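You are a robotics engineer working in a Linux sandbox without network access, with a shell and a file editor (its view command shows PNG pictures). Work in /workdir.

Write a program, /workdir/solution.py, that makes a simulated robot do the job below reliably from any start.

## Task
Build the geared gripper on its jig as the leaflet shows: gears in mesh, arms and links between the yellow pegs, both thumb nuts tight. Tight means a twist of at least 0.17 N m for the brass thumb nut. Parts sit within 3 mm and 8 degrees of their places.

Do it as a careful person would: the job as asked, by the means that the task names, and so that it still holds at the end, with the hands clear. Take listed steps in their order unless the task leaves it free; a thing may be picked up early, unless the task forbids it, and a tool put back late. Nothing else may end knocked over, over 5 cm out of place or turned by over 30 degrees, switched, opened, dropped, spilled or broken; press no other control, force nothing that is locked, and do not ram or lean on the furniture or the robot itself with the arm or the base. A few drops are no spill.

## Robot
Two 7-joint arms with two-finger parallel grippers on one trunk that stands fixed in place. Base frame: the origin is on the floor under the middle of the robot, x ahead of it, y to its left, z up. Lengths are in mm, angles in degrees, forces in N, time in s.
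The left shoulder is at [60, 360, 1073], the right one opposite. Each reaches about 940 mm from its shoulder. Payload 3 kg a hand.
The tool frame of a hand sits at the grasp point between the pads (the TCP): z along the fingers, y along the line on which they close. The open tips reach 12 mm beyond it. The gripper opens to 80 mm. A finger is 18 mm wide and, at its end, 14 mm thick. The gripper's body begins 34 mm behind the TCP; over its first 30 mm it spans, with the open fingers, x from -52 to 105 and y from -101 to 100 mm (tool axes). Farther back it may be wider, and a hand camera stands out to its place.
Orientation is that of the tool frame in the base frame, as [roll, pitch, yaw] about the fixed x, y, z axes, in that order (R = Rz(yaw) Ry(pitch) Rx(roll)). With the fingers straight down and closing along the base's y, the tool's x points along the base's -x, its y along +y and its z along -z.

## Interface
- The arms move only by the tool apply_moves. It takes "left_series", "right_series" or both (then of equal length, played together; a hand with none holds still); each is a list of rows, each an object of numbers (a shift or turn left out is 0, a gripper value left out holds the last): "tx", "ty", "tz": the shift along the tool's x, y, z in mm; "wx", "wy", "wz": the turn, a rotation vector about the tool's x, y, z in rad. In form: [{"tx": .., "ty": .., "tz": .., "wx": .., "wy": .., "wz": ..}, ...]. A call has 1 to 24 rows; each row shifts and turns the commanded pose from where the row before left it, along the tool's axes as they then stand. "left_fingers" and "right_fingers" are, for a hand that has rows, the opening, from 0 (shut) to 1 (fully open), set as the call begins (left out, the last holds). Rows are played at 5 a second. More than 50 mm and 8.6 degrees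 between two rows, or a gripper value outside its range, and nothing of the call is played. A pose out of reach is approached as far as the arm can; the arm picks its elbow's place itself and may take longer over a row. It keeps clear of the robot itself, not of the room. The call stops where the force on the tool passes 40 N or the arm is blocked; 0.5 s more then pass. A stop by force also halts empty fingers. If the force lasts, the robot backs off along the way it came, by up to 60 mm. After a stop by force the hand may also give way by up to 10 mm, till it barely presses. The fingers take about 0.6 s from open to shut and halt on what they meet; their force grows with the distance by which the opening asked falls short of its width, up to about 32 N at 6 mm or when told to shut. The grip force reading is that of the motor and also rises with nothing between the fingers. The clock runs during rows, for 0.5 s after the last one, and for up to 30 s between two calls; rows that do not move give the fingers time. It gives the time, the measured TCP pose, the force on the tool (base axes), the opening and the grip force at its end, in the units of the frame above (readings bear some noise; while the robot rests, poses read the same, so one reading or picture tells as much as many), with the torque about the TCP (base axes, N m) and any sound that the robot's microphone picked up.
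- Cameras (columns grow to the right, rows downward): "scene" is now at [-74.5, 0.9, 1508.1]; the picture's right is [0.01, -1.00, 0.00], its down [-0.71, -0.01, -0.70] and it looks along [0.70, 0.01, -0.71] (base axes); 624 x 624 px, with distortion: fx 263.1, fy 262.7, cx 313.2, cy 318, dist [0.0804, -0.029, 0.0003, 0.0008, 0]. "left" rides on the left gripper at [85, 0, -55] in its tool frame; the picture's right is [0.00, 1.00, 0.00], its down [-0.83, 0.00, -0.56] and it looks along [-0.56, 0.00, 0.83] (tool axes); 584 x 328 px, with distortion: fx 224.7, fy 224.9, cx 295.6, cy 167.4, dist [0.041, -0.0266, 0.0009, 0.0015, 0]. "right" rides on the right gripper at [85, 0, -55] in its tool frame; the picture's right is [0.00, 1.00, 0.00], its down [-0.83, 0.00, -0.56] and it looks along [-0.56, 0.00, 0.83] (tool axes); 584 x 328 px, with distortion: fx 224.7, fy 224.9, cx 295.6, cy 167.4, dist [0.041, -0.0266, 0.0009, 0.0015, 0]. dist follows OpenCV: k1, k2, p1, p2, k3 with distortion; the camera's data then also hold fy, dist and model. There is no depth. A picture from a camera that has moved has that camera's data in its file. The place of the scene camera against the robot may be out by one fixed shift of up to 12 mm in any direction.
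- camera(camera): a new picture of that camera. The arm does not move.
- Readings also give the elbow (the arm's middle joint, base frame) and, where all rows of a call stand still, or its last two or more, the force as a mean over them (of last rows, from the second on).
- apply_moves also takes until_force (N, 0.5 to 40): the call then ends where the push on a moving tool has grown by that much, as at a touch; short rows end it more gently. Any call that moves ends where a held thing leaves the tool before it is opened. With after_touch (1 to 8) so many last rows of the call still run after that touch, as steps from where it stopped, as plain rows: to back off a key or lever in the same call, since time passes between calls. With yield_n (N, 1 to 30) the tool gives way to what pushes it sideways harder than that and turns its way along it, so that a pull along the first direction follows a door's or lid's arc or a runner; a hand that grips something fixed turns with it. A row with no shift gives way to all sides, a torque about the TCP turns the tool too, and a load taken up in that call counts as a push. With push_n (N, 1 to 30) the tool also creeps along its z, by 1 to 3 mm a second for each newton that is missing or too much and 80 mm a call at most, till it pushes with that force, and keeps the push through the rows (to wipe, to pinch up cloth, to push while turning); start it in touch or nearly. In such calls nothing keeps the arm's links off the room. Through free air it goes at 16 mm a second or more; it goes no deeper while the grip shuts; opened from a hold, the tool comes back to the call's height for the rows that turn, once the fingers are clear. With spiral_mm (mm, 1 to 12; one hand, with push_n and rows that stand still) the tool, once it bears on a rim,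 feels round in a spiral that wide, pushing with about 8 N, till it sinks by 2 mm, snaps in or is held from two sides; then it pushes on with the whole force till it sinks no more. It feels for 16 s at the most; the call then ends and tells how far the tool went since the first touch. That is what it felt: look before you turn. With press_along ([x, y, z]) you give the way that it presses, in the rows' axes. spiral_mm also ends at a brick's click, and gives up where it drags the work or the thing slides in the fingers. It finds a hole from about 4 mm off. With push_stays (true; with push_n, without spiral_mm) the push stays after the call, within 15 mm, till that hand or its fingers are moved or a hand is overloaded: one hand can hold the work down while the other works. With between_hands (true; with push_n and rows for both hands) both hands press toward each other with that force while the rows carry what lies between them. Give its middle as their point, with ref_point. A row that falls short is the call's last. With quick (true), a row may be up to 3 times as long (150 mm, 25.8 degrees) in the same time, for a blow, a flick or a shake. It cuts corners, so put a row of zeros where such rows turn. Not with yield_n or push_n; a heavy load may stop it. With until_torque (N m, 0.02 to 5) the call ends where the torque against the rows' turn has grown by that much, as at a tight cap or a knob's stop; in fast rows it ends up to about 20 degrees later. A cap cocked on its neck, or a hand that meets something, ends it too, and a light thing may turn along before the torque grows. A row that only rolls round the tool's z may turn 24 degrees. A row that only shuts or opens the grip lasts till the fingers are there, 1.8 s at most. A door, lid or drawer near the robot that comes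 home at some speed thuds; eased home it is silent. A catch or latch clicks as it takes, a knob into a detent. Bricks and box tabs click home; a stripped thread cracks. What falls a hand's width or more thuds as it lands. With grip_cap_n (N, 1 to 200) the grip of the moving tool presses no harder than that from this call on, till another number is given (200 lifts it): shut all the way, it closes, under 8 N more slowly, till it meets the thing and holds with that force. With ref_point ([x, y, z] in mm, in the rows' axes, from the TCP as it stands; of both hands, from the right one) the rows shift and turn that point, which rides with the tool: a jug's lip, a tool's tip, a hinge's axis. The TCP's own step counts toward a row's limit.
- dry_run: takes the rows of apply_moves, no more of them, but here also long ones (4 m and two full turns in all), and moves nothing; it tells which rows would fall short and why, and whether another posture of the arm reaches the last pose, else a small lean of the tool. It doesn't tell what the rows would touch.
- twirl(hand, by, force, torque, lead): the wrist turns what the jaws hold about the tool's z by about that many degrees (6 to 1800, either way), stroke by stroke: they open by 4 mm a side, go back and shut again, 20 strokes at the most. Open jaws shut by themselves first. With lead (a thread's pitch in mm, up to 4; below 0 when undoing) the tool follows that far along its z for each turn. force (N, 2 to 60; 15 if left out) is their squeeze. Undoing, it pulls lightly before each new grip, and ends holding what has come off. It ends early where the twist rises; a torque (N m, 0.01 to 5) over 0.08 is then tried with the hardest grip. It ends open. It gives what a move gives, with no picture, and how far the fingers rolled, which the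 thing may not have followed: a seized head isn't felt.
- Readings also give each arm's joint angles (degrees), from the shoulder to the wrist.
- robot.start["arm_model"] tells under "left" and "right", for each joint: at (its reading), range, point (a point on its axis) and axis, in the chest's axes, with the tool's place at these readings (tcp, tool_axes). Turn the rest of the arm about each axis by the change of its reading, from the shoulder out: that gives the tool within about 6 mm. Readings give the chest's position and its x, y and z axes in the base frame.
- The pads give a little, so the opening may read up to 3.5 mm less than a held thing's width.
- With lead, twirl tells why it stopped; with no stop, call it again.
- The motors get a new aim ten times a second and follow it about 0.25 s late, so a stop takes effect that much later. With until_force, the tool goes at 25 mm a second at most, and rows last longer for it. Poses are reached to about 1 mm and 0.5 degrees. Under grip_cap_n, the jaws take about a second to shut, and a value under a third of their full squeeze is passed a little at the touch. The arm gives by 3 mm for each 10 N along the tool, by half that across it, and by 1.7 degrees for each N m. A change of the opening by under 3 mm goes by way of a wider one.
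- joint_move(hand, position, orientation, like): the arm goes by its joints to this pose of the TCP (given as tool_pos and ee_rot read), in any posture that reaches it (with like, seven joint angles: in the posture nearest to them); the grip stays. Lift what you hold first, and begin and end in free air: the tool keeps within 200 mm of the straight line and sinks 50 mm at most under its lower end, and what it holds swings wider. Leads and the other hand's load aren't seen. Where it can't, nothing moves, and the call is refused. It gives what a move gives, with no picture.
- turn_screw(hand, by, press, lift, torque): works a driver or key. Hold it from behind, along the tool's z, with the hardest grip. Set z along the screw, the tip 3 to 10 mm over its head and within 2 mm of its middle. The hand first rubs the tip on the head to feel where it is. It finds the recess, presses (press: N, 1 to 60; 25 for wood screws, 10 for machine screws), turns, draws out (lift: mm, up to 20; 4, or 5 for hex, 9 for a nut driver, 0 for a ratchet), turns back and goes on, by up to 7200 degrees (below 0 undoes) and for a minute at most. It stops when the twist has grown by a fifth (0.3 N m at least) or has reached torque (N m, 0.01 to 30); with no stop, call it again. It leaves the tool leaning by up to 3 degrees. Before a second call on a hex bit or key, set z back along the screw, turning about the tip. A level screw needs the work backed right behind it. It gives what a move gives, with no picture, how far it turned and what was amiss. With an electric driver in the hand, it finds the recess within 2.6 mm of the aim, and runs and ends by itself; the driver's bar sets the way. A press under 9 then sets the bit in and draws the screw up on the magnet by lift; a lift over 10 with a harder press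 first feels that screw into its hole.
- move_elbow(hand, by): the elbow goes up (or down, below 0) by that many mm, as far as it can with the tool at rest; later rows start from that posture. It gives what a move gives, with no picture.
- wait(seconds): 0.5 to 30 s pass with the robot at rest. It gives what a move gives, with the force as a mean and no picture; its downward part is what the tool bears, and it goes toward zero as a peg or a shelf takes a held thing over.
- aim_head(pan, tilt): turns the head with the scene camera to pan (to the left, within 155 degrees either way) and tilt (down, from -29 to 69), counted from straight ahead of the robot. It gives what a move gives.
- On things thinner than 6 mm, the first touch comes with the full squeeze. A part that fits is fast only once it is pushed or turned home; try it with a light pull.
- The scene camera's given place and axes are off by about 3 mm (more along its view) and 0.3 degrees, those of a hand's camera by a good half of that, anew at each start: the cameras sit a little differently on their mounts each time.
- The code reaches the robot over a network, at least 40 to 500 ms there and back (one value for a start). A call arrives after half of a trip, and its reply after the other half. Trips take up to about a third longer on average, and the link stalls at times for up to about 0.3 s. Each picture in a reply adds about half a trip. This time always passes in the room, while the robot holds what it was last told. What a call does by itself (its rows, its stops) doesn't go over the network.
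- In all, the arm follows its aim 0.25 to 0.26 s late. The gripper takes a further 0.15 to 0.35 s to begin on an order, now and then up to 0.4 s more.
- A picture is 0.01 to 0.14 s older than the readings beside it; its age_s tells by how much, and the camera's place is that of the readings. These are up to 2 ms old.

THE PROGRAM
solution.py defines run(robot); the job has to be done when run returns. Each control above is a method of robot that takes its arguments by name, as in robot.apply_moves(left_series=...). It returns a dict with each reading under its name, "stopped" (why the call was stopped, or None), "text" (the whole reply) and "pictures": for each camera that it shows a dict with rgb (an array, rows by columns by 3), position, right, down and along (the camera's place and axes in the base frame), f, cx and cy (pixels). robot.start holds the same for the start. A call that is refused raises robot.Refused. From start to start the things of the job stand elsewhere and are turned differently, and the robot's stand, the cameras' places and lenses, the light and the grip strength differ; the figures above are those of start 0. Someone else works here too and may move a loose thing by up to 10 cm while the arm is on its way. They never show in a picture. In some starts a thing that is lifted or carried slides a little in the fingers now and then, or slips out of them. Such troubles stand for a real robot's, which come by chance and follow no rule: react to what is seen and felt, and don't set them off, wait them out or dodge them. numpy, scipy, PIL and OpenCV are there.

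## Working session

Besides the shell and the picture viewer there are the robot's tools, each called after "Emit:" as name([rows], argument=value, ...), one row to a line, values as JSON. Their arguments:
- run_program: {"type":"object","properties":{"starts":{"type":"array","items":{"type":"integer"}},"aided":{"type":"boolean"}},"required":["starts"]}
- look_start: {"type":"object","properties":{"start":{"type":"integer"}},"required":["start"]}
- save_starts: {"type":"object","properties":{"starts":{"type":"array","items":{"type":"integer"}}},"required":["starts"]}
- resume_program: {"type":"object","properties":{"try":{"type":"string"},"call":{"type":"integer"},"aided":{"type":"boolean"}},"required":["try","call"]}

Start 0 reads:
time_s: 0.0
left_tool_pos: [595.3, 104.3, 981.3]
left_ee_rot: [180.0, 0.0, -180.0]
left_force: [0.6, 0.4, -0.3]
left_wrist_torque: [0.02, 0.0, 0.03]
left_gripper_width: 80.2
left_gripper_force: 0.0
left_joint angles: [19.6, 13.3, 6.2, 115.0, -1.8, 51.7, 26.8]
left_elbow: [200.5, 298.0, 1362.5]
right_tool_pos: [528.3, -314.4, 1050.0]
right_ee_rot: [180.0, 0.0, 180.0]
right_force: [0.5, -0.1, -0.7]
right_wrist_torque: [0.0, 0.02, 0.01]
right_gripper_width: 80.1
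right_gripper_force: 0.0
right_joint angles: [0.9, -11.8, 4.5, 135.1, 1.1, 56.7, 4.7]
right_elbow: [75.6, -353.1, 1396.5]
chest position: [-0.2, 0.0, 1073.1]
chest axes: [[1.0, 0.0, 0.0], [0.0, 1.0, 0.0], [0.0, 0.0, 1.0]]
head pan, tilt: [0.6, 45.3]
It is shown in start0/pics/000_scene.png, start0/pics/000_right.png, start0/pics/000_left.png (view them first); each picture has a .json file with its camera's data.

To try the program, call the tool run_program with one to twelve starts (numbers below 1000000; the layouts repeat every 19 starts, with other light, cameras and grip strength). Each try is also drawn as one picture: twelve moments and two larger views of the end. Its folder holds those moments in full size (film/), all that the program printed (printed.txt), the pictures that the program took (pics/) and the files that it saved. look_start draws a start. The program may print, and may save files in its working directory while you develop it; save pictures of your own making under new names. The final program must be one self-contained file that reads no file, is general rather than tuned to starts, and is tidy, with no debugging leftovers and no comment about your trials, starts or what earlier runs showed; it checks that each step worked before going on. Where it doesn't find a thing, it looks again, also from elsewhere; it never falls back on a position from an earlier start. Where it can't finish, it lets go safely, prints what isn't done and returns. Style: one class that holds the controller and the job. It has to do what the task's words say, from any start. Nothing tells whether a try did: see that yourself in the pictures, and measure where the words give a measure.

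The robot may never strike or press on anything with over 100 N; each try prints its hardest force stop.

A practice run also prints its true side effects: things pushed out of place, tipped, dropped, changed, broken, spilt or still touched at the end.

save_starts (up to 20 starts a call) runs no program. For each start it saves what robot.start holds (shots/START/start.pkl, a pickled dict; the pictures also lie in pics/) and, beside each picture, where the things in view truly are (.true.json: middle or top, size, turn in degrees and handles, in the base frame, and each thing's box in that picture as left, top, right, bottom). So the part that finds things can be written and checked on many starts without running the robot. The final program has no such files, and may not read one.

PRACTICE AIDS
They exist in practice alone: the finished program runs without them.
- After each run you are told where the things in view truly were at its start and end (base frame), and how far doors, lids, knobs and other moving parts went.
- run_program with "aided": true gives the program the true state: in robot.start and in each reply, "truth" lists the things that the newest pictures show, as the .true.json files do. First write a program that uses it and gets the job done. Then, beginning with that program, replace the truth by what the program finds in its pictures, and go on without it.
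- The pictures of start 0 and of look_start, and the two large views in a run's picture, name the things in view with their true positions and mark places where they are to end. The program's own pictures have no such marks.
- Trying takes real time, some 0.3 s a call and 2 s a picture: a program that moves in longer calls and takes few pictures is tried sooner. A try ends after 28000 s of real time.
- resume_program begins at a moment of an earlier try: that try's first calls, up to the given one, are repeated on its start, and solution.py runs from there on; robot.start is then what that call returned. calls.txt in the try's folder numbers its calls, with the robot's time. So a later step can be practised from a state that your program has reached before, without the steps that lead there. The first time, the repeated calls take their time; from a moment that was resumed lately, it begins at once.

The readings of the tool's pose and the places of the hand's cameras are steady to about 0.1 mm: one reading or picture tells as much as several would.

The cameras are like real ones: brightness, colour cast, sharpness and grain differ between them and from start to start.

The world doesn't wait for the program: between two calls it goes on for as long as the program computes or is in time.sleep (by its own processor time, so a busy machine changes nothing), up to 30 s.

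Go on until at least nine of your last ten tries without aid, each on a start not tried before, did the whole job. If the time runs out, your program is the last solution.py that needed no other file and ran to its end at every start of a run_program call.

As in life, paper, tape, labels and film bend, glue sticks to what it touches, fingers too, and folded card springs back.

```bash
cd /workdir; ls -laR . | head -50; cat start0/pics/*.json; nproc; free -g; python3 -V
```

```text
.:
total 16
drwxr-xr-x  4 agent agent 4096 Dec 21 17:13 .
drwxr-xr-x 22 root  root  4096 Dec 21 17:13 ..
drwxr-xr-x  2 agent agent 4096 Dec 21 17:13 pics
drwxr-xr-x  3 agent agent 4096 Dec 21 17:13 start0

./pics:
total 8
drwxr-xr-x 2 agent agent 4096 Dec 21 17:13 .
drwxr-xr-x 4 agent agent 4096 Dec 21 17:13 ..

./start0:
total 12
drwxr-xr-x 3 agent agent 4096 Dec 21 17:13 .
drwxr-xr-x 4 agent agent 4096 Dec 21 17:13 ..
drwxr-xr-x 2 agent agent 4096 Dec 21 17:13 pics

./start0/pics:
total 956
drwxr-xr-x 2 agent agent   4096 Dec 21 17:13 .
drwxr-xr-x 3 agent agent   4096 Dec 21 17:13 ..
-rw-r--r-- 1 agent agent    270 Jan  1  1970 000_left.json
-rw-r--r-- 1 agent agent 253245 Jan  1  1970 000_left.png
-rw-r--r-- 1 agent agent    273 Jan  1  1970 000_right.json
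-rw-r--r-- 1 agent agent 241156 Jan  1  1970 000_right.png
-rw-r--r-- 1 agent agent    268 Jan  1  1970 000_scene.json
-rw-r--r-- 1 agent agent 462554 Jan  1  1970 000_scene.png
{"position": [510.1, 105.1, 1036.0], "right": [-0.0009, 1.0, -0.0009], "down": [0.827, 0.0011, 0.5622], "along": [0.5622, -0.0002, -0.827], "f": 224.7, "cx": 295.6, "cy": 167.4, "fy": 224.9, "dist": [0.041, -0.0266, 0.0009, 0.0015, 0], "model": "radial", "age_s": 0.023}{"position": [443.0, -314.7, 1104.9], "right": [-0.0008, 1.0, -0.0007], "down": [0.8265, 0.0011, 0.5629], "along": [0.5629, -0.0001, -0.8265], "f": 224.7, "cx": 295.6, "cy": 167.4, "fy": 224.9, "dist": [0.041, -0.0266, 0.0009, 0.0015, 0], "model": "radial", "age_s": 0.045}{"position": [-74.5, 0.9, 1508.1], "right": [0.0096, -1.0, 0.0], "down": [-0.7108, -0.0068, -0.7034], "along": [0.7033, 0.0068, -0.7108], "f": 263.1, "cx": 313.2, "cy": 318.0, "fy": 262.7, "dist": [0.0804, -0.029, 0.0003, 0.0008, 0], "model": "radial", "age_s": 0.026}2
               total        used        free      shared  buff/cache   available
Mem:               3           0           3           0           0           3
Swap:              0           0           0
Python 3.13.15
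```

View /workdir/start0/pics/000_scene.png

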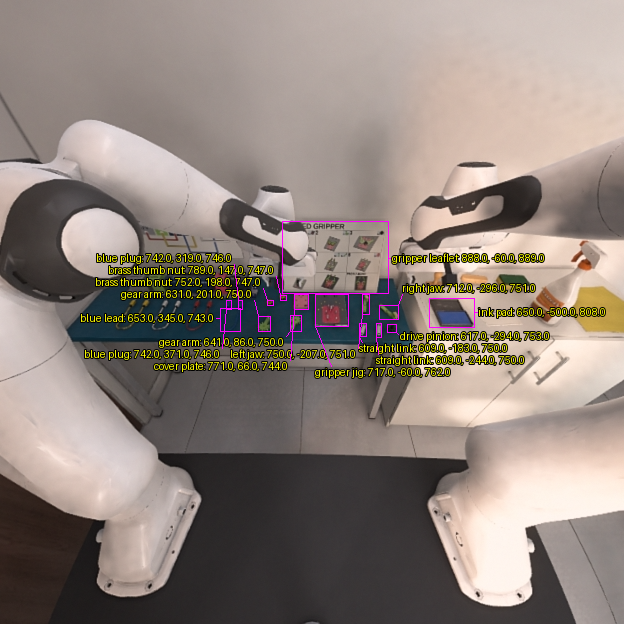

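View /workdir/start0/pics/000_left.png

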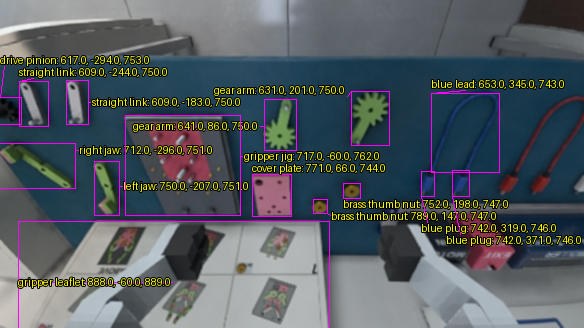

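View /workdir/start0/pics/000_right.png

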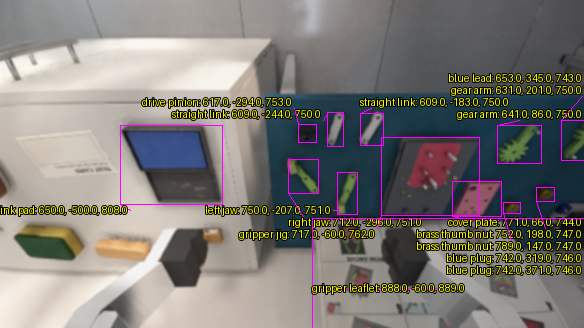

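Emit:
save_starts(starts=[0,1,2,3,4,5,6,7,8,9,10,11,12,13,14,15,16,17,18])

```text
shots/0: start.pkl, pics/000_scene.true.json, pics/000_right.true.json, pics/000_left.true.json
shots/1: start.pkl, pics/000_scene.true.json, pics/000_right.true.json, pics/000_left.true.json
shots/2: start.pkl, pics/000_scene.true.json, pics/000_right.true.json, pics/000_left.true.json
shots/3: start.pkl, pics/000_scene.true.json, pics/000_right.true.json, pics/000_left.true.json
shots/4: start.pkl, pics/000_scene.true.json, pics/000_right.true.json, pics/000_left.true.json
shots/5: start.pkl, pics/000_scene.true.json, pics/000_right.true.json, pics/000_left.true.json
shots/6: start.pkl, pics/000_scene.true.json, pics/000_right.true.json, pics/000_left.true.json
shots/7: start.pkl, pics/000_scene.true.json, pics/000_right.true.json, pics/000_left.true.json
shots/8: start.pkl, pics/000_scene.true.json, pics/000_right.true.json, pics/000_left.true.json
shots/9: start.pkl, pics/000_scene.true.json, pics/000_right.true.json, pics/000_left.true.json
shots/10: start.pkl, pics/000_scene.true.json, pics/000_right.true.json, pics/000_left.true.json
shots/11: start.pkl, pics/000_scene.true.json, pics/000_right.true.json, pics/000_left.true.json
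shots/12: start.pkl, pics/000_scene.true.json, pics/000_right.true.json, pics/000_left.true.json
shots/13: start.pkl, pics/000_scene.true.json, pics/000_right.true.json, pics/000_left.true.json
shots/14: start.pkl, pics/000_scene.true.json, pics/000_right.true.json, pics/000_left.true.json
shots/15: start.pkl, pics/000_scene.true.json, pics/000_right.true.json, pics/000_left.true.json
shots/16: start.pkl, pics/000_scene.true.json, pics/000_right.true.json, pics/000_left.true.json
shots/17: start.pkl, pics/000_scene.true.json, pics/000_right.true.json, pics/000_left.true.json
shots/18: start.pkl, pics/000_scene.true.json, pics/000_right.true.json, pics/000_left.true.json
```

```bash
cd /workdir; ls shots/0/pics; cat shots/0/pics/000_scene.true.json; echo; python3 -c "
import pickle
s=pickle.load(open('shots/0/start.pkl','rb'))
for k,v in s.items():
    if k=='pictures':
        for c,p in v.items(): print(c,{a:(b if a!='rgb' else b.shape) for a,b in p.items()})
    else: print(k,repr(v))
"; pip list 2>/dev/null
```

```text
000_left.json
000_left.png
000_left.true.json
000_right.json
000_right.png
000_right.true.json
000_scene.json
000_scene.png
000_scene.true.json
{"time_s": 0.0, "things": [{"name": "gear arm", "centre": [641.0, 86.0, 750.0], "size": [74.0, 46.0, 20.0], "yaw": 166.0, "tilt": 0, "foot_top_z": [740.0, 760.0], "box": [290, 315, 301, 331]}, {"name": "straight link", "centre": [609.0, -183.0, 750.0], "size": [58.0, 13.0, 20.0], "yaw": -20.0, "tilt": 0, "foot_top_z": [740.0, 760.0], "box": [359, 323, 366, 336]}, {"name": "left jaw", "centre": [750.0, -207.0, 751.0], "size": [42.0, 91.0, 22.0], "yaw": -81.0, "tilt": 0, "foot_top_z": [740.0, 762.0], "box": [362, 294, 369, 314]}, {"name": "gear arm", "centre": [631.0, 201.0, 750.0], "size": [74.0, 46.0, 20.0], "yaw":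 -16.0, "tilt": 0, "foot_top_z": [740.0, 760.0], "box": [258, 316, 270, 331]}, {"name": "straight link", "centre": [609.0, -244.0, 750.0], "size": [58.0, 13.0, 20.0], "yaw": -12.0, "tilt": 0, "foot_top_z": [740.0, 760.0], "box": [376, 323, 381, 337]}, {"name": "right jaw", "centre": [712.0, -296.0, 751.0], "size": [42.0, 91.0, 22.0], "yaw": 105.0, "tilt": 0, "foot_top_z": [740.0, 762.0], "box": [379, 305, 398, 319]}, {"name": "drive pinion", "centre": [617.0, -294.0, 753.0], "size": [31.0, 31.0, 26.0], "yaw": 19.0, "tilt": 0, "foot_top_z": [740.0, 766.0], "box": [387, 324, 396, 332]}, {"name": "cover plate", "centre": [771.0, 66.0, 744.0], "size": [59.0, 88.0, 8.0], "yaw": -88.0, "tilt": 0, "foot_top_z": [740.0, 748.0], "box": [294, 294, 308, 309]}, {"name": "brass thumb nut", "centre": [752.0, 198.0, 747.0], "size": [25.0, 25.0, 15.0], "yaw": -175.0, "tilt": 0, "foot_top_z": [740.0, 755.0], "box": [267, 300, 273, 305]}, {"name": "brass thumb nut", "centre": [789.0, 147.0, 747.0], "size": [25.0, 25.0, 15.0], "yaw": 169.0, "tilt": 0, "foot_top_z": [740.0, 755.0], "box": [280, 295, 286, 300]}, {"name": "gripper jig", "centre": [717.0, -60.0, 762.0], "size": [130.0, 180.0, 43.0], "yaw": -90.0, "tilt": 0, "foot_top_z": [740.0, 783.0], "box": [315, 294, 348, 326]}, {"name": "ink pad", "centre": [650.0, -500.0, 808.0], "size": [110.0, 144.0, 16.0], "yaw": -90.0, "tilt": 0, "foot_top_z": [800.0, 816.0], "box": [429, 298, 474, 327]}, {"name": "blue lead", "centre": [653.0, 345.0, 743.0], "corners": [[608.0, 326.0, 742.0], [718.0, 319.0, 746.0], [718.0, 371.0, 746.0], [606.0, 366.0, 742.0]], "top_z": 746.0, "box": [220, 308, 240, 331]}, {"name": "gripper leaflet", "centre": [888.0, -60.0, 889.0], "size": [420.0, 105.0, 298.0], "yaw": -90.0, "tilt": 0, "foot_top_z": [740.0, 1038.0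], "box": [282, 221, 388, 293]}, {"name": "blue plug", "centre": [742.0, 319.0, 746.0], "size": [12.0, 12.0, 52.0], "yaw": -90.0, "tilt": 90, "foot_top_z": [740.0, 752.0], "box": [238, 300, 242, 309]}, {"name": "blue plug", "centre": [742.0, 371.0, 746.0], "size": [12.0, 12.0, 52.0], "yaw": -90.0, "tilt": 90, "foot_top_z": [740.0, 752.0], "box": [226, 300, 231, 309]}]}
stopped None
text 'time_s: 0.0\nleft_tool_pos: [595.3, 104.3, 981.3]\nleft_ee_rot: [180.0, 0.0, -180.0]\nleft_force: [0.6, 0.4, -0.3]\nleft_wrist_torque: [0.02, 0.0, 0.03]\nleft_gripper_width: 80.2\nleft_gripper_force: 0.0\nleft_joint angles: [19.6, 13.3, 6.2, 115.0, -1.8, 51.7, 26.8]\nleft_elbow: [200.5, 298.0, 1362.5]\nright_tool_pos: [528.3, -314.4, 1050.0]\nright_ee_rot: [180.0, 0.0, 180.0]\nright_force: [0.5, -0.1, -0.7]\nright_wrist_torque: [0.0, 0.02, 0.01]\nright_gripper_width: 80.1\nright_gripper_force: 0.0\nright_joint angles: [0.9, -11.8, 4.5, 135.1, 1.1, 56.7, 4.7]\nright_elbow: [75.6, -353.1, 1396.5]\nchest position: [-0.2, 0.0, 1073.1]\nchest axes: [[1.0, 0.0, 0.0], [0.0, 1.0, 0.0], [0.0, 0.0, 1.0]]\nhead pan, tilt: [0.6, 45.3]'
time_s 0.0
left_tool_pos [595.3, 104.3, 981.3]
left_ee_rot [180.0, 0.0, -180.0]
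left_force [0.6, 0.4, -0.3]
left_wrist_torque [0.02, 0.0, 0.03]
left_gripper_width 80.2
left_gripper_force 0.0
left_joint angles [19.6, 13.3, 6.2, 115.0, -1.8, 51.7, 26.8]
left_elbow [200.5, 298.0, 1362.5]
right_tool_pos [528.3, -314.4, 1050.0]
right_ee_rot [180.0, 0.0, 180.0]
right_force [0.5, -0.1, -0.7]
right_wrist_torque [0.0, 0.02, 0.01]
right_gripper_width 80.1
right_gripper_force 0.0
right_joint angles [0.9, -11.8, 4.5, 135.1, 1.1, 56.7, 4.7]
right_elbow [75.6, -353.1, 1396.5]
chest position [-0.2, 0.0, 1073.1]
chest axes [[1.0, 0.0, 0.0], [0.0, 1.0, 0.0], [0.0, 0.0, 1.0]]
head pan, tilt [0.6, 45.3]
scene {'position': array([-7.4500e+01,  9.0000e-01,  1.5081e+03]), 'right': array([ 0.0096, -1.    ,  0.    ]), 'down': array([-0.7108, -0.0068, -0.7034]), 'along': array([ 0.7033,  0.0068, -0.7108]), 'f': 263.1, 'cx': 313.2, 'cy': 318.0, 'fy': 262.7, 'dist': array([ 0.0804, -0.029 ,  0.0003,  0.0008,  0.    ]), 'model': 'radial', 'age_s': 0.026, 'rgb': (624, 624, 3)}
right {'position': array([ 443. , -314.7, 1104.9]), 'right': array([-8.e-04,  1.e+00, -7.e-04]), 'down': array([0.8265, 0.0011, 0.5629]), 'along': array([ 5.629e-01, -1.000e-04, -8.265e-01]), 'f': 224.7, 'cx': 295.6, 'cy': 167.4, 'fy': 224.9, 'dist': array([ 0.041 , -0.0266,  0.0009,  0.0015,  0.    ]), 'model': 'radial', 'age_s': 0.045, 'rgb': (328, 584, 3)}
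left {'position': array([ 510.1,  105.1, 1036. ]), 'right': array([-9.e-04,  1.e+00, -9.e-04]), 'down': array([0.827 , 0.0011, 0.5622]), 'along': array([ 5.622e-01, -2.000e-04, -8.270e-01]), 'f': 224.7, 'cx': 295.6, 'cy': 167.4, 'fy': 224.9, 'dist': array([ 0.041 , -0.0266,  0.0009,  0.0015,  0.    ]), 'model': 'radial', 'age_s': 0.023, 'rgb': (328, 584, 3)}
arm_model {'left': {'at': [19.56, 13.34, 6.24, 115.04, -1.83, 51.72, 26.77], 'range': [[-164.0, 164.0], [-99.0, 99.0], [-164.0, 164.0], [6.0, 174.0], [-164.0, 164.0], [-33.0, 179.0], [-209.0, 119.0]], 'point': [[60.0, 360.0, 0.0], [60.0, 360.0, 0.0], [128.7, 335.6, 307.5], [200.9, 300.4, 288.6], [516.8, 144.0, 115.4], [516.8, 144.0, 115.4], [595.3, 104.3, 8.4]], 'axis': [[0.0, 0.0, -1.0], [0.3348, 0.9423, 0.0], [-0.2174, 0.0772, -0.973], [0.4326, 0.9012, -0.0251], [-0.7008, 0.3536, 0.6195], [0.4505, 0.8928, 0.0], [0.0, 0.0, 1.0]], 'slides': [False, False, False, False, False, False, False], 'tcp': [595.3, 104.3, -91.6], 'tool_axes': [[-1.0, 0.0, 0.0], [0.0, 1.0, 0.0], [0.0, 0.0, -1.0]]}, 'right': {'at': [0.91, -11.76, 4.5, 135.06, 1.1, 56.66, 4.71], 'range': [[-164.0, 164.0], [-99.0, 99.0], [-164.0, 164.0], [6.0, 174.0], [-164.0, 164.0], [-33.0, 179.0], [-209.0, 119.0]], 'point': [[60.0, -360.0, 0.0], [60.0, -360.0, 0.0], [-4.4, -361.0, 309.4], [76.0, -353.3, 326.1], [440.8, -321.6, 184.0], [440.8, -321.6, 184.0], [528.5, -314.4, 77.0]], 'axis': [[0.0, 0.0, 1.0], [-0.0158, 0.9999, 0.0], [-0.2038, -0.0032, 0.979], [-0.0926, 0.9956, -0.016], [0.8327, 0.0686, -0.5495], [-0.0821, 0.9966, 0.0], [0.0001, 0.0, -1.0]], 'slides': [False, False, False, False, False, False, False], 'tcp': [528.5, -314.4, -23.0], 'tool_axes': [[-1.0, 0.0, -0.0001], [0.0, 1.0, 0.0], [0.0001, 0.0, -1.0]]}}
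```

```bash
cd /workdir; python3 -c "
import pickle,json
for i in range(19):
    s=pickle.load(open(f'shots/{i}/start.pkl','rb'))
    print(i,s['left_tool_pos'],s['left_ee_rot'],s['right_tool_pos'],s['right_ee_rot'],s['chest position'],s['head pan, tilt'],[ (c,p['rgb'].shape,p['f']) for c,p in s['pictures'].items()])
    th={}
    for c in ['scene','left','right']:
        for t in json.load(open(f'shots/{i}/pics/000_{c}.true.json'))['things']:
            th[(t['name'],tuple(t['centre']))]=t
    for k,t in sorted(th.items()):
        print('    ',t['name'],t['centre'],t.get('size'),t.get('yaw'),t.get('tilt'),t.get('foot_top_z'))
" | cut -c1-330 > /tmp/all.txt; grep -v '^  ' /tmp/all.txt; sed -n 18,100p /tmp/all.txt;  python3 -c "import cv2,scipy,numpy;print(cv2.__version__,scipy.__version__,numpy.__version__)"
```

```text
0 [595.3, 104.3, 981.3] [180.0, 0.0, -180.0] [528.3, -314.4, 1050.0] [180.0, 0.0, 180.0] [-0.2, 0.0, 1073.1] [0.6, 45.3] [('scene', (624, 624, 3), 263.1), ('right', (328, 584, 3), 224.7), ('left', (328, 584, 3), 224.7)]
1 [530.4, 194.7, 1014.3] [-180.0, 0.0, 180.0] [622.5, -212.8, 1042.9] [180.0, 0.0, 180.0] [0.2, 0.1, 1073.1] [0.1, 48.0] [('scene', (624, 624, 3), 274.2), ('right', (328, 584, 3), 224.7), ('left', (328, 584, 3), 224.7)]
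2 [596.8, 279.3, 1084.4] [-180.0, 0.0, 180.0] [543.3, -211.5, 1049.8] [180.0, 0.0, 179.9] [0.1, -0.0, 1072.9] [-2.7, 38.4] [('scene', (624, 624, 3), 281.1), ('right', (328, 584, 3), 224.7), ('left', (328, 584, 3), 224.7)]
3 [562.1, 196.0, 998.5] [-180.0, 0.0, 180.0] [613.3, -331.2, 1082.2] [180.0, 0.0, -180.0] [0.0, 0.1, 1073.0] [-4.1, 44.7] [('scene', (624, 624, 3), 266.3), ('right', (328, 584, 3), 224.7), ('left', (328, 584, 3), 224.7)]
4 [605.1, 245.8, 1087.6] [-180.0, 0.0, -180.0] [533.1, -184.7, 1066.1] [180.0, 0.0, -180.0] [0.2, 0.1, 1073.0] [3.2, 39.7] [('scene', (624, 624, 3), 291.2), ('right', (328, 584, 3), 224.7), ('left', (328, 584, 3), 224.7)]
5 [626.0, 283.8, 1055.5] [-180.0, 0.0, -180.0] [517.7, -217.7, 1057.5] [180.0, 0.0, -180.0] [0.1, 0.1, 1073.0] [-1.2, 45.7] [('scene', (624, 624, 3), 262.0), ('right', (328, 584, 3), 224.7), ('left', (328, 584, 3), 224.7)]
6 [581.8, 244.7, 985.3] [-180.0, 0.0, -180.0] [575.5, -228.5, 1031.4] [-180.0, 0.0, -180.0] [-0.0, 0.1, 1073.0] [1.9, 51.1] [('scene', (624, 624, 3), 315.5), ('right', (328, 584, 3), 224.7), ('left', (328, 584, 3), 224.7)]
7 [515.1, 197.4, 987.8] [-180.0, 0.0, -180.0] [514.7, -287.0, 1081.8] [-180.0, 0.0, 180.0] [-0.0, -0.1, 1072.9] [-3.1, 44.9] [('scene', (624, 624, 3), 267.7), ('right', (328, 584, 3), 224.7), ('left', (328, 584, 3), 224.7)]
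8 [604.5, 179.6, 1022.8] [180.0, 0.0, -180.0] [504.2, -195.7, 1069.0] [180.0, 0.0, -180.0] [-0.0, -0.1, 1073.1] [2.2, 51.1] [('scene', (624, 624, 3), 295.8), ('right', (328, 584, 3), 224.7), ('left', (328, 584, 3), 224.7)]
9 [590.4, 266.9, 1053.5] [-180.0, 0.0, -180.0] [546.6, -173.7, 1024.0] [-180.0, 0.0, -180.0] [-0.0, 0.1, 1073.0] [-4.9, 39.1] [('scene', (624, 624, 3), 296.5), ('right', (328, 584, 3), 224.7), ('left', (328, 584, 3), 224.7)]
10 [511.9, 143.0, 1018.0] [180.0, 0.0, -180.0] [575.8, -301.7, 1053.3] [180.0, 0.0, 180.0] [0.2, 0.0, 1072.9] [-2.3, 45.2] [('scene', (624, 624, 3), 267.6), ('right', (328, 584, 3), 224.7), ('left', (328, 584, 3), 224.7)]
11 [645.9, 222.1, 1064.0] [180.0, 0.0, 180.0] [568.6, -257.5, 1069.7] [180.0, 0.0, -180.0] [0.0, 0.0, 1073.0] [1.0, 44.9] [('scene', (624, 624, 3), 260.6), ('right', (328, 584, 3), 224.7), ('left', (328, 584, 3), 224.7)]
12 [529.3, 195.7, 1046.3] [-180.0, 0.0, -180.0] [628.8, -297.7, 1070.3] [-180.0, 0.0, 180.0] [-0.1, 0.1, 1073.0] [5.7, 54.1] [('scene', (624, 624, 3), 305.7), ('right', (328, 584, 3), 224.7), ('left', (328, 584, 3), 224.7)]
13 [541.9, 137.3, 1032.9] [180.0, 0.0, 180.0] [500.0, -359.2, 1066.6] [180.0, 0.0, -180.0] [-0.0, 0.0, 1072.9] [-8.8, 39.4] [('scene', (624, 624, 3), 283.8), ('right', (328, 584, 3), 224.7), ('left', (328, 584, 3), 224.7)]
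14 [508.8, 153.0, 1020.9] [-180.0, 0.0, 179.9] [442.5, -328.2, 997.5] [180.0, 0.0, -180.0] [-0.1, -0.0, 1072.9] [2.7, 35.5] [('scene', (624, 624, 3), 279.2), ('right', (328, 584, 3), 224.7), ('left', (328, 584, 3), 224.7)]
15 [507.9, 248.6, 1047.7] [180.0, 0.0, 179.9] [569.6, -215.5, 1081.6] [180.0, 0.0, -180.0] [0.1, 0.0, 1072.9] [4.8, 47.5] [('scene', (624, 624, 3), 259.7), ('right', (328, 584, 3), 224.7), ('left', (328, 584, 3), 224.7)]
16 [636.8, 117.8, 1042.8] [-180.0, 0.0, 180.0] [514.2, -313.8, 1020.2] [180.0, 0.0, -180.0] [0.1, -0.1, 1072.9] [-7.5, 47.0] [('scene', (624, 624, 3), 265.1), ('right', (328, 584, 3), 224.7), ('left', (328, 584, 3), 224.7)]
17 [677.3, 122.3, 1013.3] [-180.0, 0.0, -180.0] [494.0, -320.3, 996.8] [-180.0, 0.0, -180.0] [0.0, 0.1, 1072.9] [-8.4, 46.6] [('scene', (624, 624, 3), 264.3), ('right', (328, 584, 3), 224.7), ('left', (328, 584, 3), 224.7)]
18 [552.7, 234.0, 1003.2] [180.0, 0.0, 179.9] [629.5, -234.7, 1037.0] [-180.0, 0.0, -180.0] [0.1, 0.0, 1072.9] [7.0, 36.5] [('scene', (624, 624, 3), 270.0), ('right', (328, 584, 3), 224.7), ('left', (328, 584, 3), 224.7)]
1 [530.4, 194.7, 1014.3] [-180.0, 0.0, 180.0] [622.5, -212.8, 1042.9] [180.0, 0.0, 180.0] [0.2, 0.1, 1073.1] [0.1, 48.0] [('scene', (624, 624, 3), 274.2), ('right', (328, 584, 3), 224.7), ('left', (328, 584, 3), 224.7)]
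     blue lead [603.0, 445.0, 743.0] None None None None
     blue plug [692.0, 419.0, 746.0] [12.0, 12.0, 52.0] -90.0 90 [740.0, 752.0]
     brass thumb nut [686.0, 283.0, 747.0] [25.0, 25.0, 15.0] 177.0 0 [740.0, 755.0]
     brass thumb nut [746.0, 268.0, 747.0] [25.0, 25.0, 15.0] -153.0 0 [740.0, 755.0]
     cover plate [722.0, 169.0, 744.0] [59.0, 88.0, 8.0] -85.0 0 [740.0, 748.0]
     drive pinion [622.0, -76.0, 753.0] [31.0, 31.0, 26.0] 180.0 0 [740.0, 766.0]
     gear arm [585.0, 188.0, 750.0] [74.0, 46.0, 20.0] -170.0 0 [740.0, 760.0]
     gear arm [597.0, 295.0, 750.0] [74.0, 46.0, 20.0] 12.0 0 [740.0, 760.0]
     gripper jig [667.0, 40.0, 762.0] [130.0, 180.0, 43.0] -90.0 0 [740.0, 783.0]
     gripper leaflet [838.0, 40.0, 889.0] [420.0, 105.0, 298.0] -90.0 0 [740.0, 1038.0]
     ink pad [600.0, -400.0, 808.0] [110.0, 144.0, 16.0] -90.0 0 [800.0, 816.0]
     left jaw [712.0, -104.0, 751.0] [42.0, 91.0, 22.0] -69.0 0 [740.0, 762.0]
     right jaw [693.0, -213.0, 751.0] [42.0, 91.0, 22.0] -86.0 0 [740.0, 762.0]
     rubber stamp [760.0, -390.0, 839.0] [62.0, 32.0, 78.0] -90.0 0 [800.0, 878.0]
     straight link [561.0, -62.0, 750.0] [58.0, 13.0, 20.0] 4.0 0 [740.0, 760.0]
     straight link [599.0, -142.0, 750.0] [58.0, 13.0, 20.0] 83.0 0 [740.0, 760.0]
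2 [596.8, 279.3, 1084.4] [-180.0, 0.0, 180.0] [543.3, -211.5, 1049.8] [180.0, 0.0, 179.9] [0.1, -0.0, 1072.9] [-2.7, 38.4] [('scene', (624, 624, 3), 281.1), ('right', (328, 584, 3), 224.7), ('left', (328, 584, 3), 224.7)]
     blue lead [603.0, 445.0, 743.0] None None None None
     blue plug [692.0, 419.0, 746.0] [12.0, 12.0, 52.0] -90.0 90 [740.0, 752.0]
     blue plug [692.0, 471.0, 746.0] [12.0, 12.0, 52.0] -90.0 90 [740.0, 752.0]
     brass thumb nut [707.0, 240.0, 747.0] [25.0, 25.0, 15.0] 179.0 0 [740.0, 755.0]
     brass thumb nut [752.0, 275.0, 747.0] [25.0, 25.0, 15.0] 177.0 0 [740.0, 755.0]
     cover plate [701.0, 171.0, 744.0] [59.0, 88.0, 8.0] -89.0 0 [740.0, 748.0]
     drive pinion [741.0, -185.0, 753.0] [31.0, 31.0, 26.0] 110.0 0 [740.0, 766.0]
     gear arm [575.0, 298.0, 750.0] [74.0, 46.0, 20.0] -37.0 0 [740.0, 760.0]
     gear arm [589.0, 175.0, 750.0] [74.0, 46.0, 20.0] 64.0 0 [740.0, 760.0]
     gripper leaflet [838.0, 40.0, 889.0] [420.0, 105.0, 298.0] -90.0 0 [740.0, 1038.0]
     ink pad [600.0, -400.0, 808.0] [110.0, 144.0, 16.0] -90.0 0 [800.0, 816.0]
     left jaw [724.0, -65.0, 751.0] [42.0, 91.0, 22.0] -91.0 0 [740.0, 762.0]
     right jaw [639.0, -194.0, 751.0] [42.0, 91.0, 22.0] -73.0 0 [740.0, 762.0]
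     rubber stamp [760.0, -390.0, 839.0] [62.0, 32.0, 78.0] -90.0 0 [800.0, 878.0]
     straight link [584.0, -84.0, 750.0] [58.0, 13.0, 20.0] 1.0 0 [740.0, 760.0]
     straight link [671.0, -126.0, 750.0] [58.0, 13.0, 20.0] -179.0 0 [740.0, 760.0]
3 [562.1, 196.0, 998.5] [-180.0, 0.0, 180.0] [613.3, -331.2, 1082.2] [180.0, 0.0, -180.0] [0.0, 0.1, 1073.0] [-4.1, 44.7] [('scene', (624, 624, 3), 266.3), ('right', (328, 584, 3), 224.7), ('left', (328, 584, 3), 224.7)]
     blue lead [653.0, 345.0, 743.0] None None None None
     blue plug [742.0, 319.0, 746.0] [12.0, 12.0, 52.0] -90.0 90 [740.0, 752.0]
     blue plug [742.0, 371.0, 746.0] [12.0, 12.0, 52.0] -90.0 90 [740.0, 752.0]
     brass thumb nut [727.0, 72.0, 747.0] [25.0, 25.0, 15.0] 159.0 0 [740.0, 755.0]
     brass thumb nut [736.0, 128.0, 747.0] [25.0, 25.0, 15.0] 140.0 0 [740.0, 755.0]
     cover plate [630.0, 251.0, 744.0] [59.0, 88.0, 8.0] 162.0 0 [740.0, 748.0]
     drive pinion [713.0, -346.0, 753.0] [31.0, 31.0, 26.0] 84.0 0 [740.0, 766.0]
     gear arm [633.0, 138.0, 750.0] [74.0, 46.0, 20.0] -162.0 0 [740.0, 760.0]
     gear arm [644.0, 65.0, 750.0] [74.0, 46.0, 20.0] -1.0 0 [740.0, 760.0]
     gripper jig [717.0, -60.0, 762.0] [130.0, 180.0, 43.0] -90.0 0 [740.0, 783.0]
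     ink pad [650.0, -500.0, 808.0] [110.0, 144.0, 16.0] -90.0 0 [800.0, 816.0]
     left jaw [753.0, -177.0, 751.0] [42.0, 91.0, 22.0] -83.0 0 [740.0, 762.0]
     right jaw [727.0, -281.0, 751.0] [42.0, 91.0, 22.0] -107.0 0 [740.0, 762.0]
     rubber stamp [810.0, -490.0, 839.0] [62.0, 32.0, 78.0] -90.0 0 [800.0, 878.0]
     straight link [619.0, -264.0, 750.0] [58.0, 13.0, 20.0] -16.0 0 [740.0, 760.0]
     straight link [655.0, -167.0, 750.0] [58.0, 13.0, 20.0] 22.0 0 [740.0, 760.0]
4 [605.1, 245.8, 1087.6] [-180.0, 0.0, -180.0] [533.1, -184.7, 1066.1] [180.0, 0.0, -180.0] [0.2, 0.1, 1073.0] [3.2, 39.7] [('scene', (624, 624, 3), 291.2), ('right', (328, 584, 3), 224.7), ('left', (328, 584, 3), 224.7)]
     blue lead [703.0, 495.0, 743.0] None None None None
     blue plug [792.0, 469.0, 746.0] [12.0, 12.0, 52.0] -90.0 90 [740.0, 752.0]
     brass thumb nut [805.0, 284.0, 747.0] [25.0, 25.0, 15.0] -137.0 0 [740.0, 755.0]
     brass thumb nut [887.0, 354.0, 747.0] [25.0, 25.0, 15.0] -162.0 0 [740.0, 755.0]
     cover plate [801.0, 204.0, 744.0] [59.0, 88.0, 8.0] -88.0 0 [740.0, 748.0]
     drive pinion [703.0, -152.0, 753.0] [31.0, 31.0, 26.0] -170.0 0 [740.0, 766.0]
     gear arm [687.0, 232.0, 750.0] [74.0, 46.0, 20.0] 151.0 0 [740.0, 760.0]
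     gear arm [730.0, 354.0, 750.0] [74.0, 46.0, 20.0] 27.0 0 [740.0, 760.0]
     gripper jig [767.0, 90.0, 762.0] [130.0, 180.0, 43.0] -90.0 0 [740.0, 783.0]
     gripper leaflet [938.0, 90.0, 889.0] [420.0, 105.0, 298.0] -90.0 0 [740.0, 1038.0]
     ink pad [700.0, -350.0, 808.0] [110.0, 144.0, 16.0] -90.0 0 [800.0, 816.0]
     left jaw [804.0, -57.0, 751.0] [42.0, 91.0, 22.0] 79.0 0 [740.0, 762.0]
     right jaw [809.0, -158.0, 751.0] [42.0, 91.0, 22.0] 52.0 0 [740.0, 762.0]
     rubber stamp [860.0, -340.0, 839.0] [62.0, 32.0, 78.0] -90.0 0 [800.0, 878.0]
     straight link [683.0, -69.0, 750.0] [58.0, 13.0, 20.0] 5.0 0 [740.0, 760.0]
     straight link [721.0, 0.0, 750.0] [58.0, 13.0, 20.0] 4.0 0 [740.0, 760.0]
5 [626.0, 283.8, 1055.5] [-180.0, 0.0, -180.0] [517.7, -217.7, 1057.5] [180.0, 0.0, -180.0] [0.1, 0.1, 1073.0] [-1.2, 45.7] [('scene', (624, 624, 3), 262.0), ('right', (328, 584, 3), 224.7), ('left', (328, 584, 3), 224.7)]
     blue lead [603.0, 395.0, 743.0] None None None None
     blue plug [692.0, 369.0, 746.0] [12.0, 12.0, 52.0] -90.0 90 [740.0, 752.0]
     blue plug [692.0, 421.0, 746.0] [12.0, 12.0, 52.0] -90.0 90 [740.0, 752.0]
     brass thumb nut [629.0, 270.0, 747.0] [25.0, 25.0, 15.0] 95.0 0 [740.0, 755.0]
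     brass thumb nut [839.0, 243.0, 747.0] [25.0, 25.0, 15.0] -106.0 0 [740.0, 755.0]
     cover plate [728.0, 144.0, 744.0] [59.0, 88.0, 8.0] -97.0 0 [740.0, 748.0]
     drive pinion [637.0, -264.0, 753.0] [31.0, 31.0, 26.0] 57.0 0 [740.0, 766.0]
     gear arm [588.0, 123.0, 750.0] [74.0, 46.0, 20.0] 8.0 0 [740.0, 760.0]
     gear arm [708.0, 241.0, 750.0] [74.0, 46.0, 20.0] -27.0 0 [740.0, 760.0]
     ink pad [600.0, -450.0, 808.0] [110.0, 144.0, 16.0] -90.0 0 [800.0, 816.0]
     left jaw [722.0, -181.0, 751.0] [42.0, 91.0, 22.0] -87.0 0 [740.0, 762.0]
     red lead [604.0, 525.0, 743.0] None None None None
     red plug [690.0, 499.0, 746.0] [12.0, 12.0, 48.0] -90.0 90 [740.0, 752.0]
     right jaw [722.0, -287.0, 751.0] [42.0, 91.0, 22.0] -98.0 0 [740.0, 762.0]
4.12.0 1.16.1 2.3.5
```

```bash
cd /workdir; python3 -c "
import pickle,json
for i in range(19):
    th={}
    for c in ['scene','left','right']:
        for t in json.load(open(f'shots/{i}/pics/000_{c}.true.json'))['things']:
            th[(t['name'],tuple(t['centre']))]=t
    lf=[t for t in th.values() if t['name']=='gripper leaflet']
    jg=[t for t in th.values() if t['name']=='gripper jig']
    j=jg[0]['centre'] if jg else [lf[0]['centre'][0]-171,lf[0]['centre'][1]]
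    print(i,j,jg[0]['yaw'] if jg else None, lf[0]['centre'] if lf else None,end=' | ')
    for k,t in sorted(th.items()):
        if t['name'] in ('gear arm','straight link','left jaw','right jaw','drive pinion','cover plate','brass thumb nut'):
            print(t['name'].replace('brass thumb ','').replace('straight ','').replace('drive ','').replace(' plate','').replace('gear ','').replace('left ','L').replace('right ','R'),int(t['centre'][0]-j[0]),int(t['centre'][1]-j[1]),int(t['yaw']),end='; ')
    print()
"; python3 -c "
import pickle,cv2,numpy as np
ims=[]
for i in [0,1,2,3,4,5]:
    s=pickle.load(open(f'/workdir/shots/{i}/start.pkl','rb'))
    ims.append(np.hstack([s['pictures'][c]['rgb'] for c in ['right','left']]))
cv2.imwrite('/workdir/pics/m.png',np.vstack(ims[:4])[...,::-1])
"
```

```text
0 [717.0, -60.0, 762.0] -90.0 [888.0, -60.0, 889.0] | nut 35 258 -175; nut 72 207 169; cover 54 126 -88; pinion -100 -234 19; arm -86 261 -16; arm -76 146 166; Ljaw 33 -147 -81; Rjaw -5 -236 105; link -108 -184 -12; link -108 -123 -20; 
1 [667.0, 40.0, 762.0] -90.0 [838.0, 40.0, 889.0] | nut 19 243 177; nut 79 228 -153; cover 55 129 -85; pinion -45 -116 180; arm -82 148 -170; arm -70 255 12; Ljaw 45 -144 -69; Rjaw 26 -253 -86; link -106 -102 4; link -68 -182 83; 
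2 [667.0, 40.0] None [838.0, 40.0, 889.0] | nut 40 200 179; nut 85 235 177; cover 34 131 -89; pinion 74 -225 110; arm -92 258 -37; arm -78 135 64; Ljaw 57 -105 -91; Rjaw -28 -234 -73; link -83 -124 1; link 4 -166 -179; 
3 [717.0, -60.0, 762.0] -90.0 None | nut 10 132 159; nut 19 188 140; cover -87 311 162; pinion -4 -286 84; arm -84 198 -162; arm -73 125 -1; Ljaw 36 -117 -83; Rjaw 10 -221 -107; link -98 -204 -16; link -62 -107 22; 
4 [767.0, 90.0, 762.0] -90.0 [938.0, 90.0, 889.0] | nut 38 194 -137; nut 120 264 -162; cover 34 114 -88; pinion -64 -242 -170; arm -80 142 151; arm -37 264 27; Ljaw 37 -147 79; Rjaw 42 -248 52; link -84 -159 5; link -46 -90 4; Traceback (most recent call last):
  File "<string>", line 10, in <module>
    j=jg[0]['centre'] if jg else [lf[0]['centre'][0]-171,lf[0]['centre'][1]]
                                  ~~^^^
IndexError: list index out of range
```

View /workdir/pics/m.png

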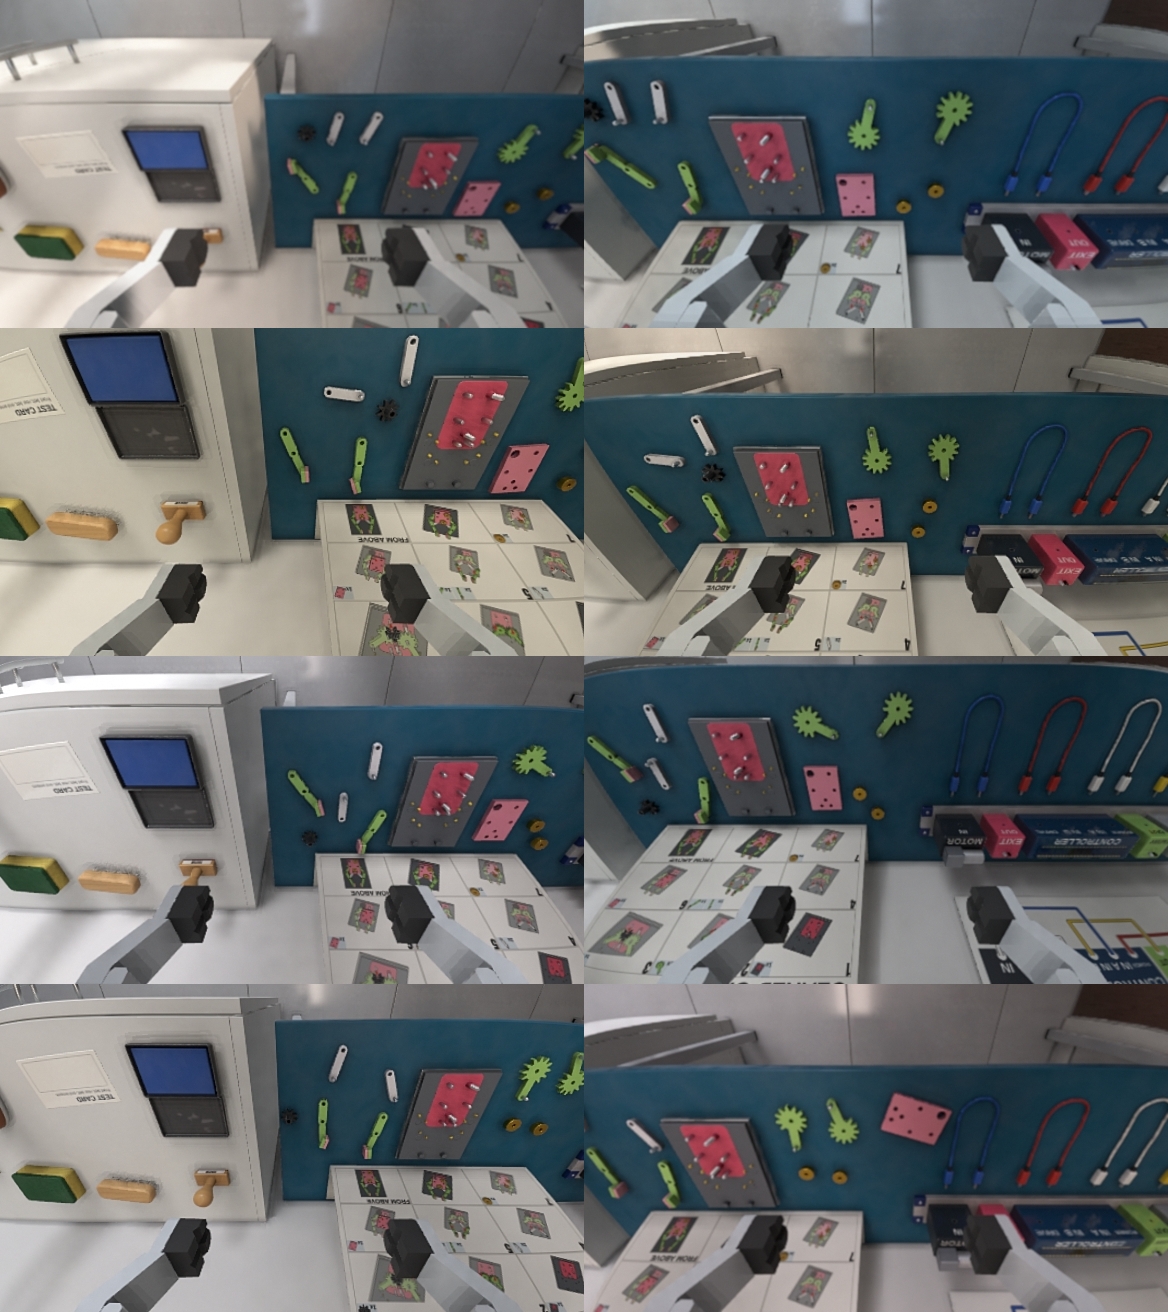

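```bash
cd /workdir; cat > lay.py <<'E'
import pickle,json
for i in range(19):
    th={}
    for c in ['scene','left','right']:
        for t in json.load(open(f'shots/{i}/pics/000_{c}.true.json'))['things']:
            th[(t['name'],tuple(t['centre']))]=t
    lf=[t for t in th.values() if t['name']=='ink pad']
    jg=[t for t in th.values() if t['name']=='gripper jig']
    j=jg[0]['centre'] if jg else ([lf[0]['centre'][0]+67,lf[0]['centre'][1]+440] if lf else [0,0])
    print(i,j,jg[0]['yaw'] if jg else None,end=' | ')
    for k,t in sorted(th.items()):
        if t['name'] in ('gear arm','straight link','left jaw','right jaw','drive pinion','cover plate','brass thumb nut'):
            print(t['name'].replace('brass thumb ','').replace('straight ','').replace('drive ','').replace(' plate','').replace('gear ','').replace('left ','L').replace('right ','R'),int(t['centre'][0]-j[0]),int(t['centre'][1]-j[1]),int(t['yaw']),end='; ')
    print()
E
python3 lay.py; cat shots/*/pics/*.true.json | grep -o '"name": "[^"]*"' | sort | uniq -c
```

```text
0 [717.0, -60.0, 762.0] -90.0 | nut 35 258 -175; nut 72 207 169; cover 54 126 -88; pinion -100 -234 19; arm -86 261 -16; arm -76 146 166; Ljaw 33 -147 -81; Rjaw -5 -236 105; link -108 -184 -12; link -108 -123 -20; 
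1 [667.0, 40.0, 762.0] -90.0 | nut 19 243 177; nut 79 228 -153; cover 55 129 -85; pinion -45 -116 180; arm -82 148 -170; arm -70 255 12; Ljaw 45 -144 -69; Rjaw 26 -253 -86; link -106 -102 4; link -68 -182 83; 
2 [667.0, 40.0] None | nut 40 200 179; nut 85 235 177; cover 34 131 -89; pinion 74 -225 110; arm -92 258 -37; arm -78 135 64; Ljaw 57 -105 -91; Rjaw -28 -234 -73; link -83 -124 1; link 4 -166 -179; 
3 [717.0, -60.0, 762.0] -90.0 | nut 10 132 159; nut 19 188 140; cover -87 311 162; pinion -4 -286 84; arm -84 198 -162; arm -73 125 -1; Ljaw 36 -117 -83; Rjaw 10 -221 -107; link -98 -204 -16; link -62 -107 22; 
4 [767.0, 90.0, 762.0] -90.0 | nut 38 194 -137; nut 120 264 -162; cover 34 114 -88; pinion -64 -242 -170; arm -80 142 151; arm -37 264 27; Ljaw 37 -147 79; Rjaw 42 -248 52; link -84 -159 5; link -46 -90 4; 
5 [667.0, -10.0] None | nut -38 280 95; nut 172 253 -106; cover 61 154 -97; pinion -30 -254 57; arm -79 133 8; arm 41 251 -27; Ljaw 55 -171 -87; Rjaw 55 -277 -98; link -91 -168 6; link -68 -97 -16; 
6 [667.0, -10.0, 762.0] -90.0 | nut 28 244 90; nut 98 255 152; cover 46 151 -78; pinion -114 -189 29; arm -107 239 83; arm -94 129 -12; Ljaw 48 -119 -96; Rjaw 52 -225 57; link -68 -127 0; link -48 -222 14; 
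7 [717.0, -10.0, 762.0] -90.0 | nut 40 236 169; nut 116 244 175; cover 50 131 -76; pinion -134 -25 118; arm -101 147 10; arm -69 280 23; Ljaw -73 -263 113; Rjaw 52 -149 53; link -86 -180 -162; link -55 -124 5; 
8 [667.0, -10.0, 762.0] -90.0 | nut 37 225 16; nut 97 265 -179; cover 48 132 -73; pinion -126 -92 100; arm -80 106 -2; arm -59 225 15; Ljaw 49 -169 75; Rjaw -5 -253 -72; link -102 -194 -27; link -48 -112 12; 
9 [667.0, 40.0, 762.0] -90.0 | nut 40 232 100; nut 82 282 -158; cover 43 117 -84; pinion 133 -261 -157; arm -102 144 -4; arm -66 254 -25; Ljaw 39 -197 160; Rjaw -110 -236 -39; link -31 -110 -17; link 54 -89 3; 
10 [717.0, -60.0, 762.0] -90.0 | nut -3 290 147; nut 35 219 -178; cover 51 123 -81; pinion -72 -248 -59; arm -79 254 -10; arm -73 141 -27; Ljaw -133 -37 -170; Rjaw 20 -223 -130; link -91 -170 174; link -21 -120 0; 
11 [717.0, -10.0] None | nut 21 295 167; nut 57 193 -174; cover 45 115 -92; pinion -135 -40 52; arm -69 235 21; arm -68 144 4; Ljaw 33 -141 -61; Rjaw 30 -247 -16; link -73 -112 -49; link -68 -219 170; 
12 [667.0, -10.0, 762.0] -90.0 | nut -47 280 -145; nut 27 215 147; cover 39 140 -95; pinion 144 -256 59; arm -78 140 -9; arm -77 211 1; Ljaw -4 -146 174; Rjaw 60 -240 -179; link -107 -191 6; link -78 -115 127; 
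13 [717.0, -60.0, 762.0] -90.0 | nut 10 222 -168; nut 95 251 149; cover 33 138 10; pinion 50 -256 -173; arm -81 263 65; arm -64 122 11; Ljaw 34 -159 -89; Rjaw -16 -258 -6; link -96 -177 174; link -91 -98 -7; 
14 [667.0, -60.0, 762.0] -90.0 | nut 56 268 148; nut 85 113 -169; cover -33 308 72; pinion -110 -234 13; arm -72 217 -5; arm 1 127 38; Ljaw 53 -165 -93; Rjaw 43 -254 -150; link -76 -165 -4; link -44 -131 -1; 
15 [667.0, -10.0, 762.0] -90.0 | nut -5 306 -17; nut 2 237 170; cover 45 136 -96; pinion -134 -67 109; arm -94 274 -105; arm -89 127 -127; Ljaw 25 -129 -88; Rjaw 29 -233 48; link -77 -180 -1; link -71 -124 1; 
16 [667.0, -60.0, 762.0] -90.0 | nut 11 203 179; nut 83 216 135; cover 43 118 -93; pinion -118 -259 166; arm -101 240 -11; arm -77 143 0; Ljaw 59 -111 -86; Rjaw 49 -222 -90; link -64 -204 -30; link -58 -104 -35; 
17 [667.0, -60.0, 762.0] -90.0 | nut 21 231 -170; nut 72 254 -38; cover 44 134 -87; pinion 9 -238 100; arm -78 207 -43; arm -77 116 -9; Ljaw 33 -160 50; Rjaw -94 -252 144; link -103 -169 -5; link -97 -125 -18; 
18 [667.0, -10.0] None | nut 17 226 148; nut 106 243 -106; cover 59 136 -90; pinion -138 -7 33; arm -109 121 94; arm -84 233 -5; Ljaw 53 -193 53; Rjaw -64 -259 41; link -107 -173 38; link -107 -105 -21; 
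     57 "name": "blue lead"
    102 "name": "blue plug"
    114 "name": "brass thumb nut"
     57 "name": "cover plate"
     57 "name": "drive pinion"
    114 "name": "gear arm"
     45 "name": "gripper jig"
     27 "name": "gripper leaflet"
     57 "name": "ink pad"
     57 "name": "left jaw"
      3 "name": "red lead"
      3 "name": "red plug"
     57 "name": "right jaw"
     48 "name": "rubber stamp"
    114 "name": "straight link"
```

Emit:
look_start(start=4)

```text
time_s: 0.0
left_tool_pos: [605.1, 245.8, 1087.6]
left_ee_rot: [-180.0, 0.0, -180.0]
left_force: [-1.0, -0.1, -0.3]
left_wrist_torque: [-0.02, -0.03, -0.01]
left_gripper_width: 80.0
left_gripper_force: 0.1
left_joint angles: [8.5, 0.9, 3.3, 115.0, -0.1, 64.2, 11.8]
left_elbow: [146.1, 342.7, 1388.0]
right_tool_pos: [533.1, -184.7, 1066.1]
right_ee_rot: [180.0, 0.0, -180.0]
right_force: [-0.2, 0.0, 0.0]
right_wrist_torque: [-0.02, -0.01, 0.01]
right_gripper_width: 79.8
right_gripper_force: 0.0
right_joint angles: [14.5, -6.9, 5.7, 127.4, 0.8, 59.6, 19.8]
right_elbow: [101.9, -341.7, 1396.9]
chest position: [0.2, 0.1, 1073.0]
chest axes: [[1.0, -0.0004, 0.0], [0.0004, 1.0, 0.0], [0.0, 0.0, 1.0]]
head pan, tilt: [3.2, 39.7]
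pictures: runs/002_start4/pics/000_scene.png, runs/002_start4/pics/000_right.png, runs/002_start4/pics/000_left.png
```

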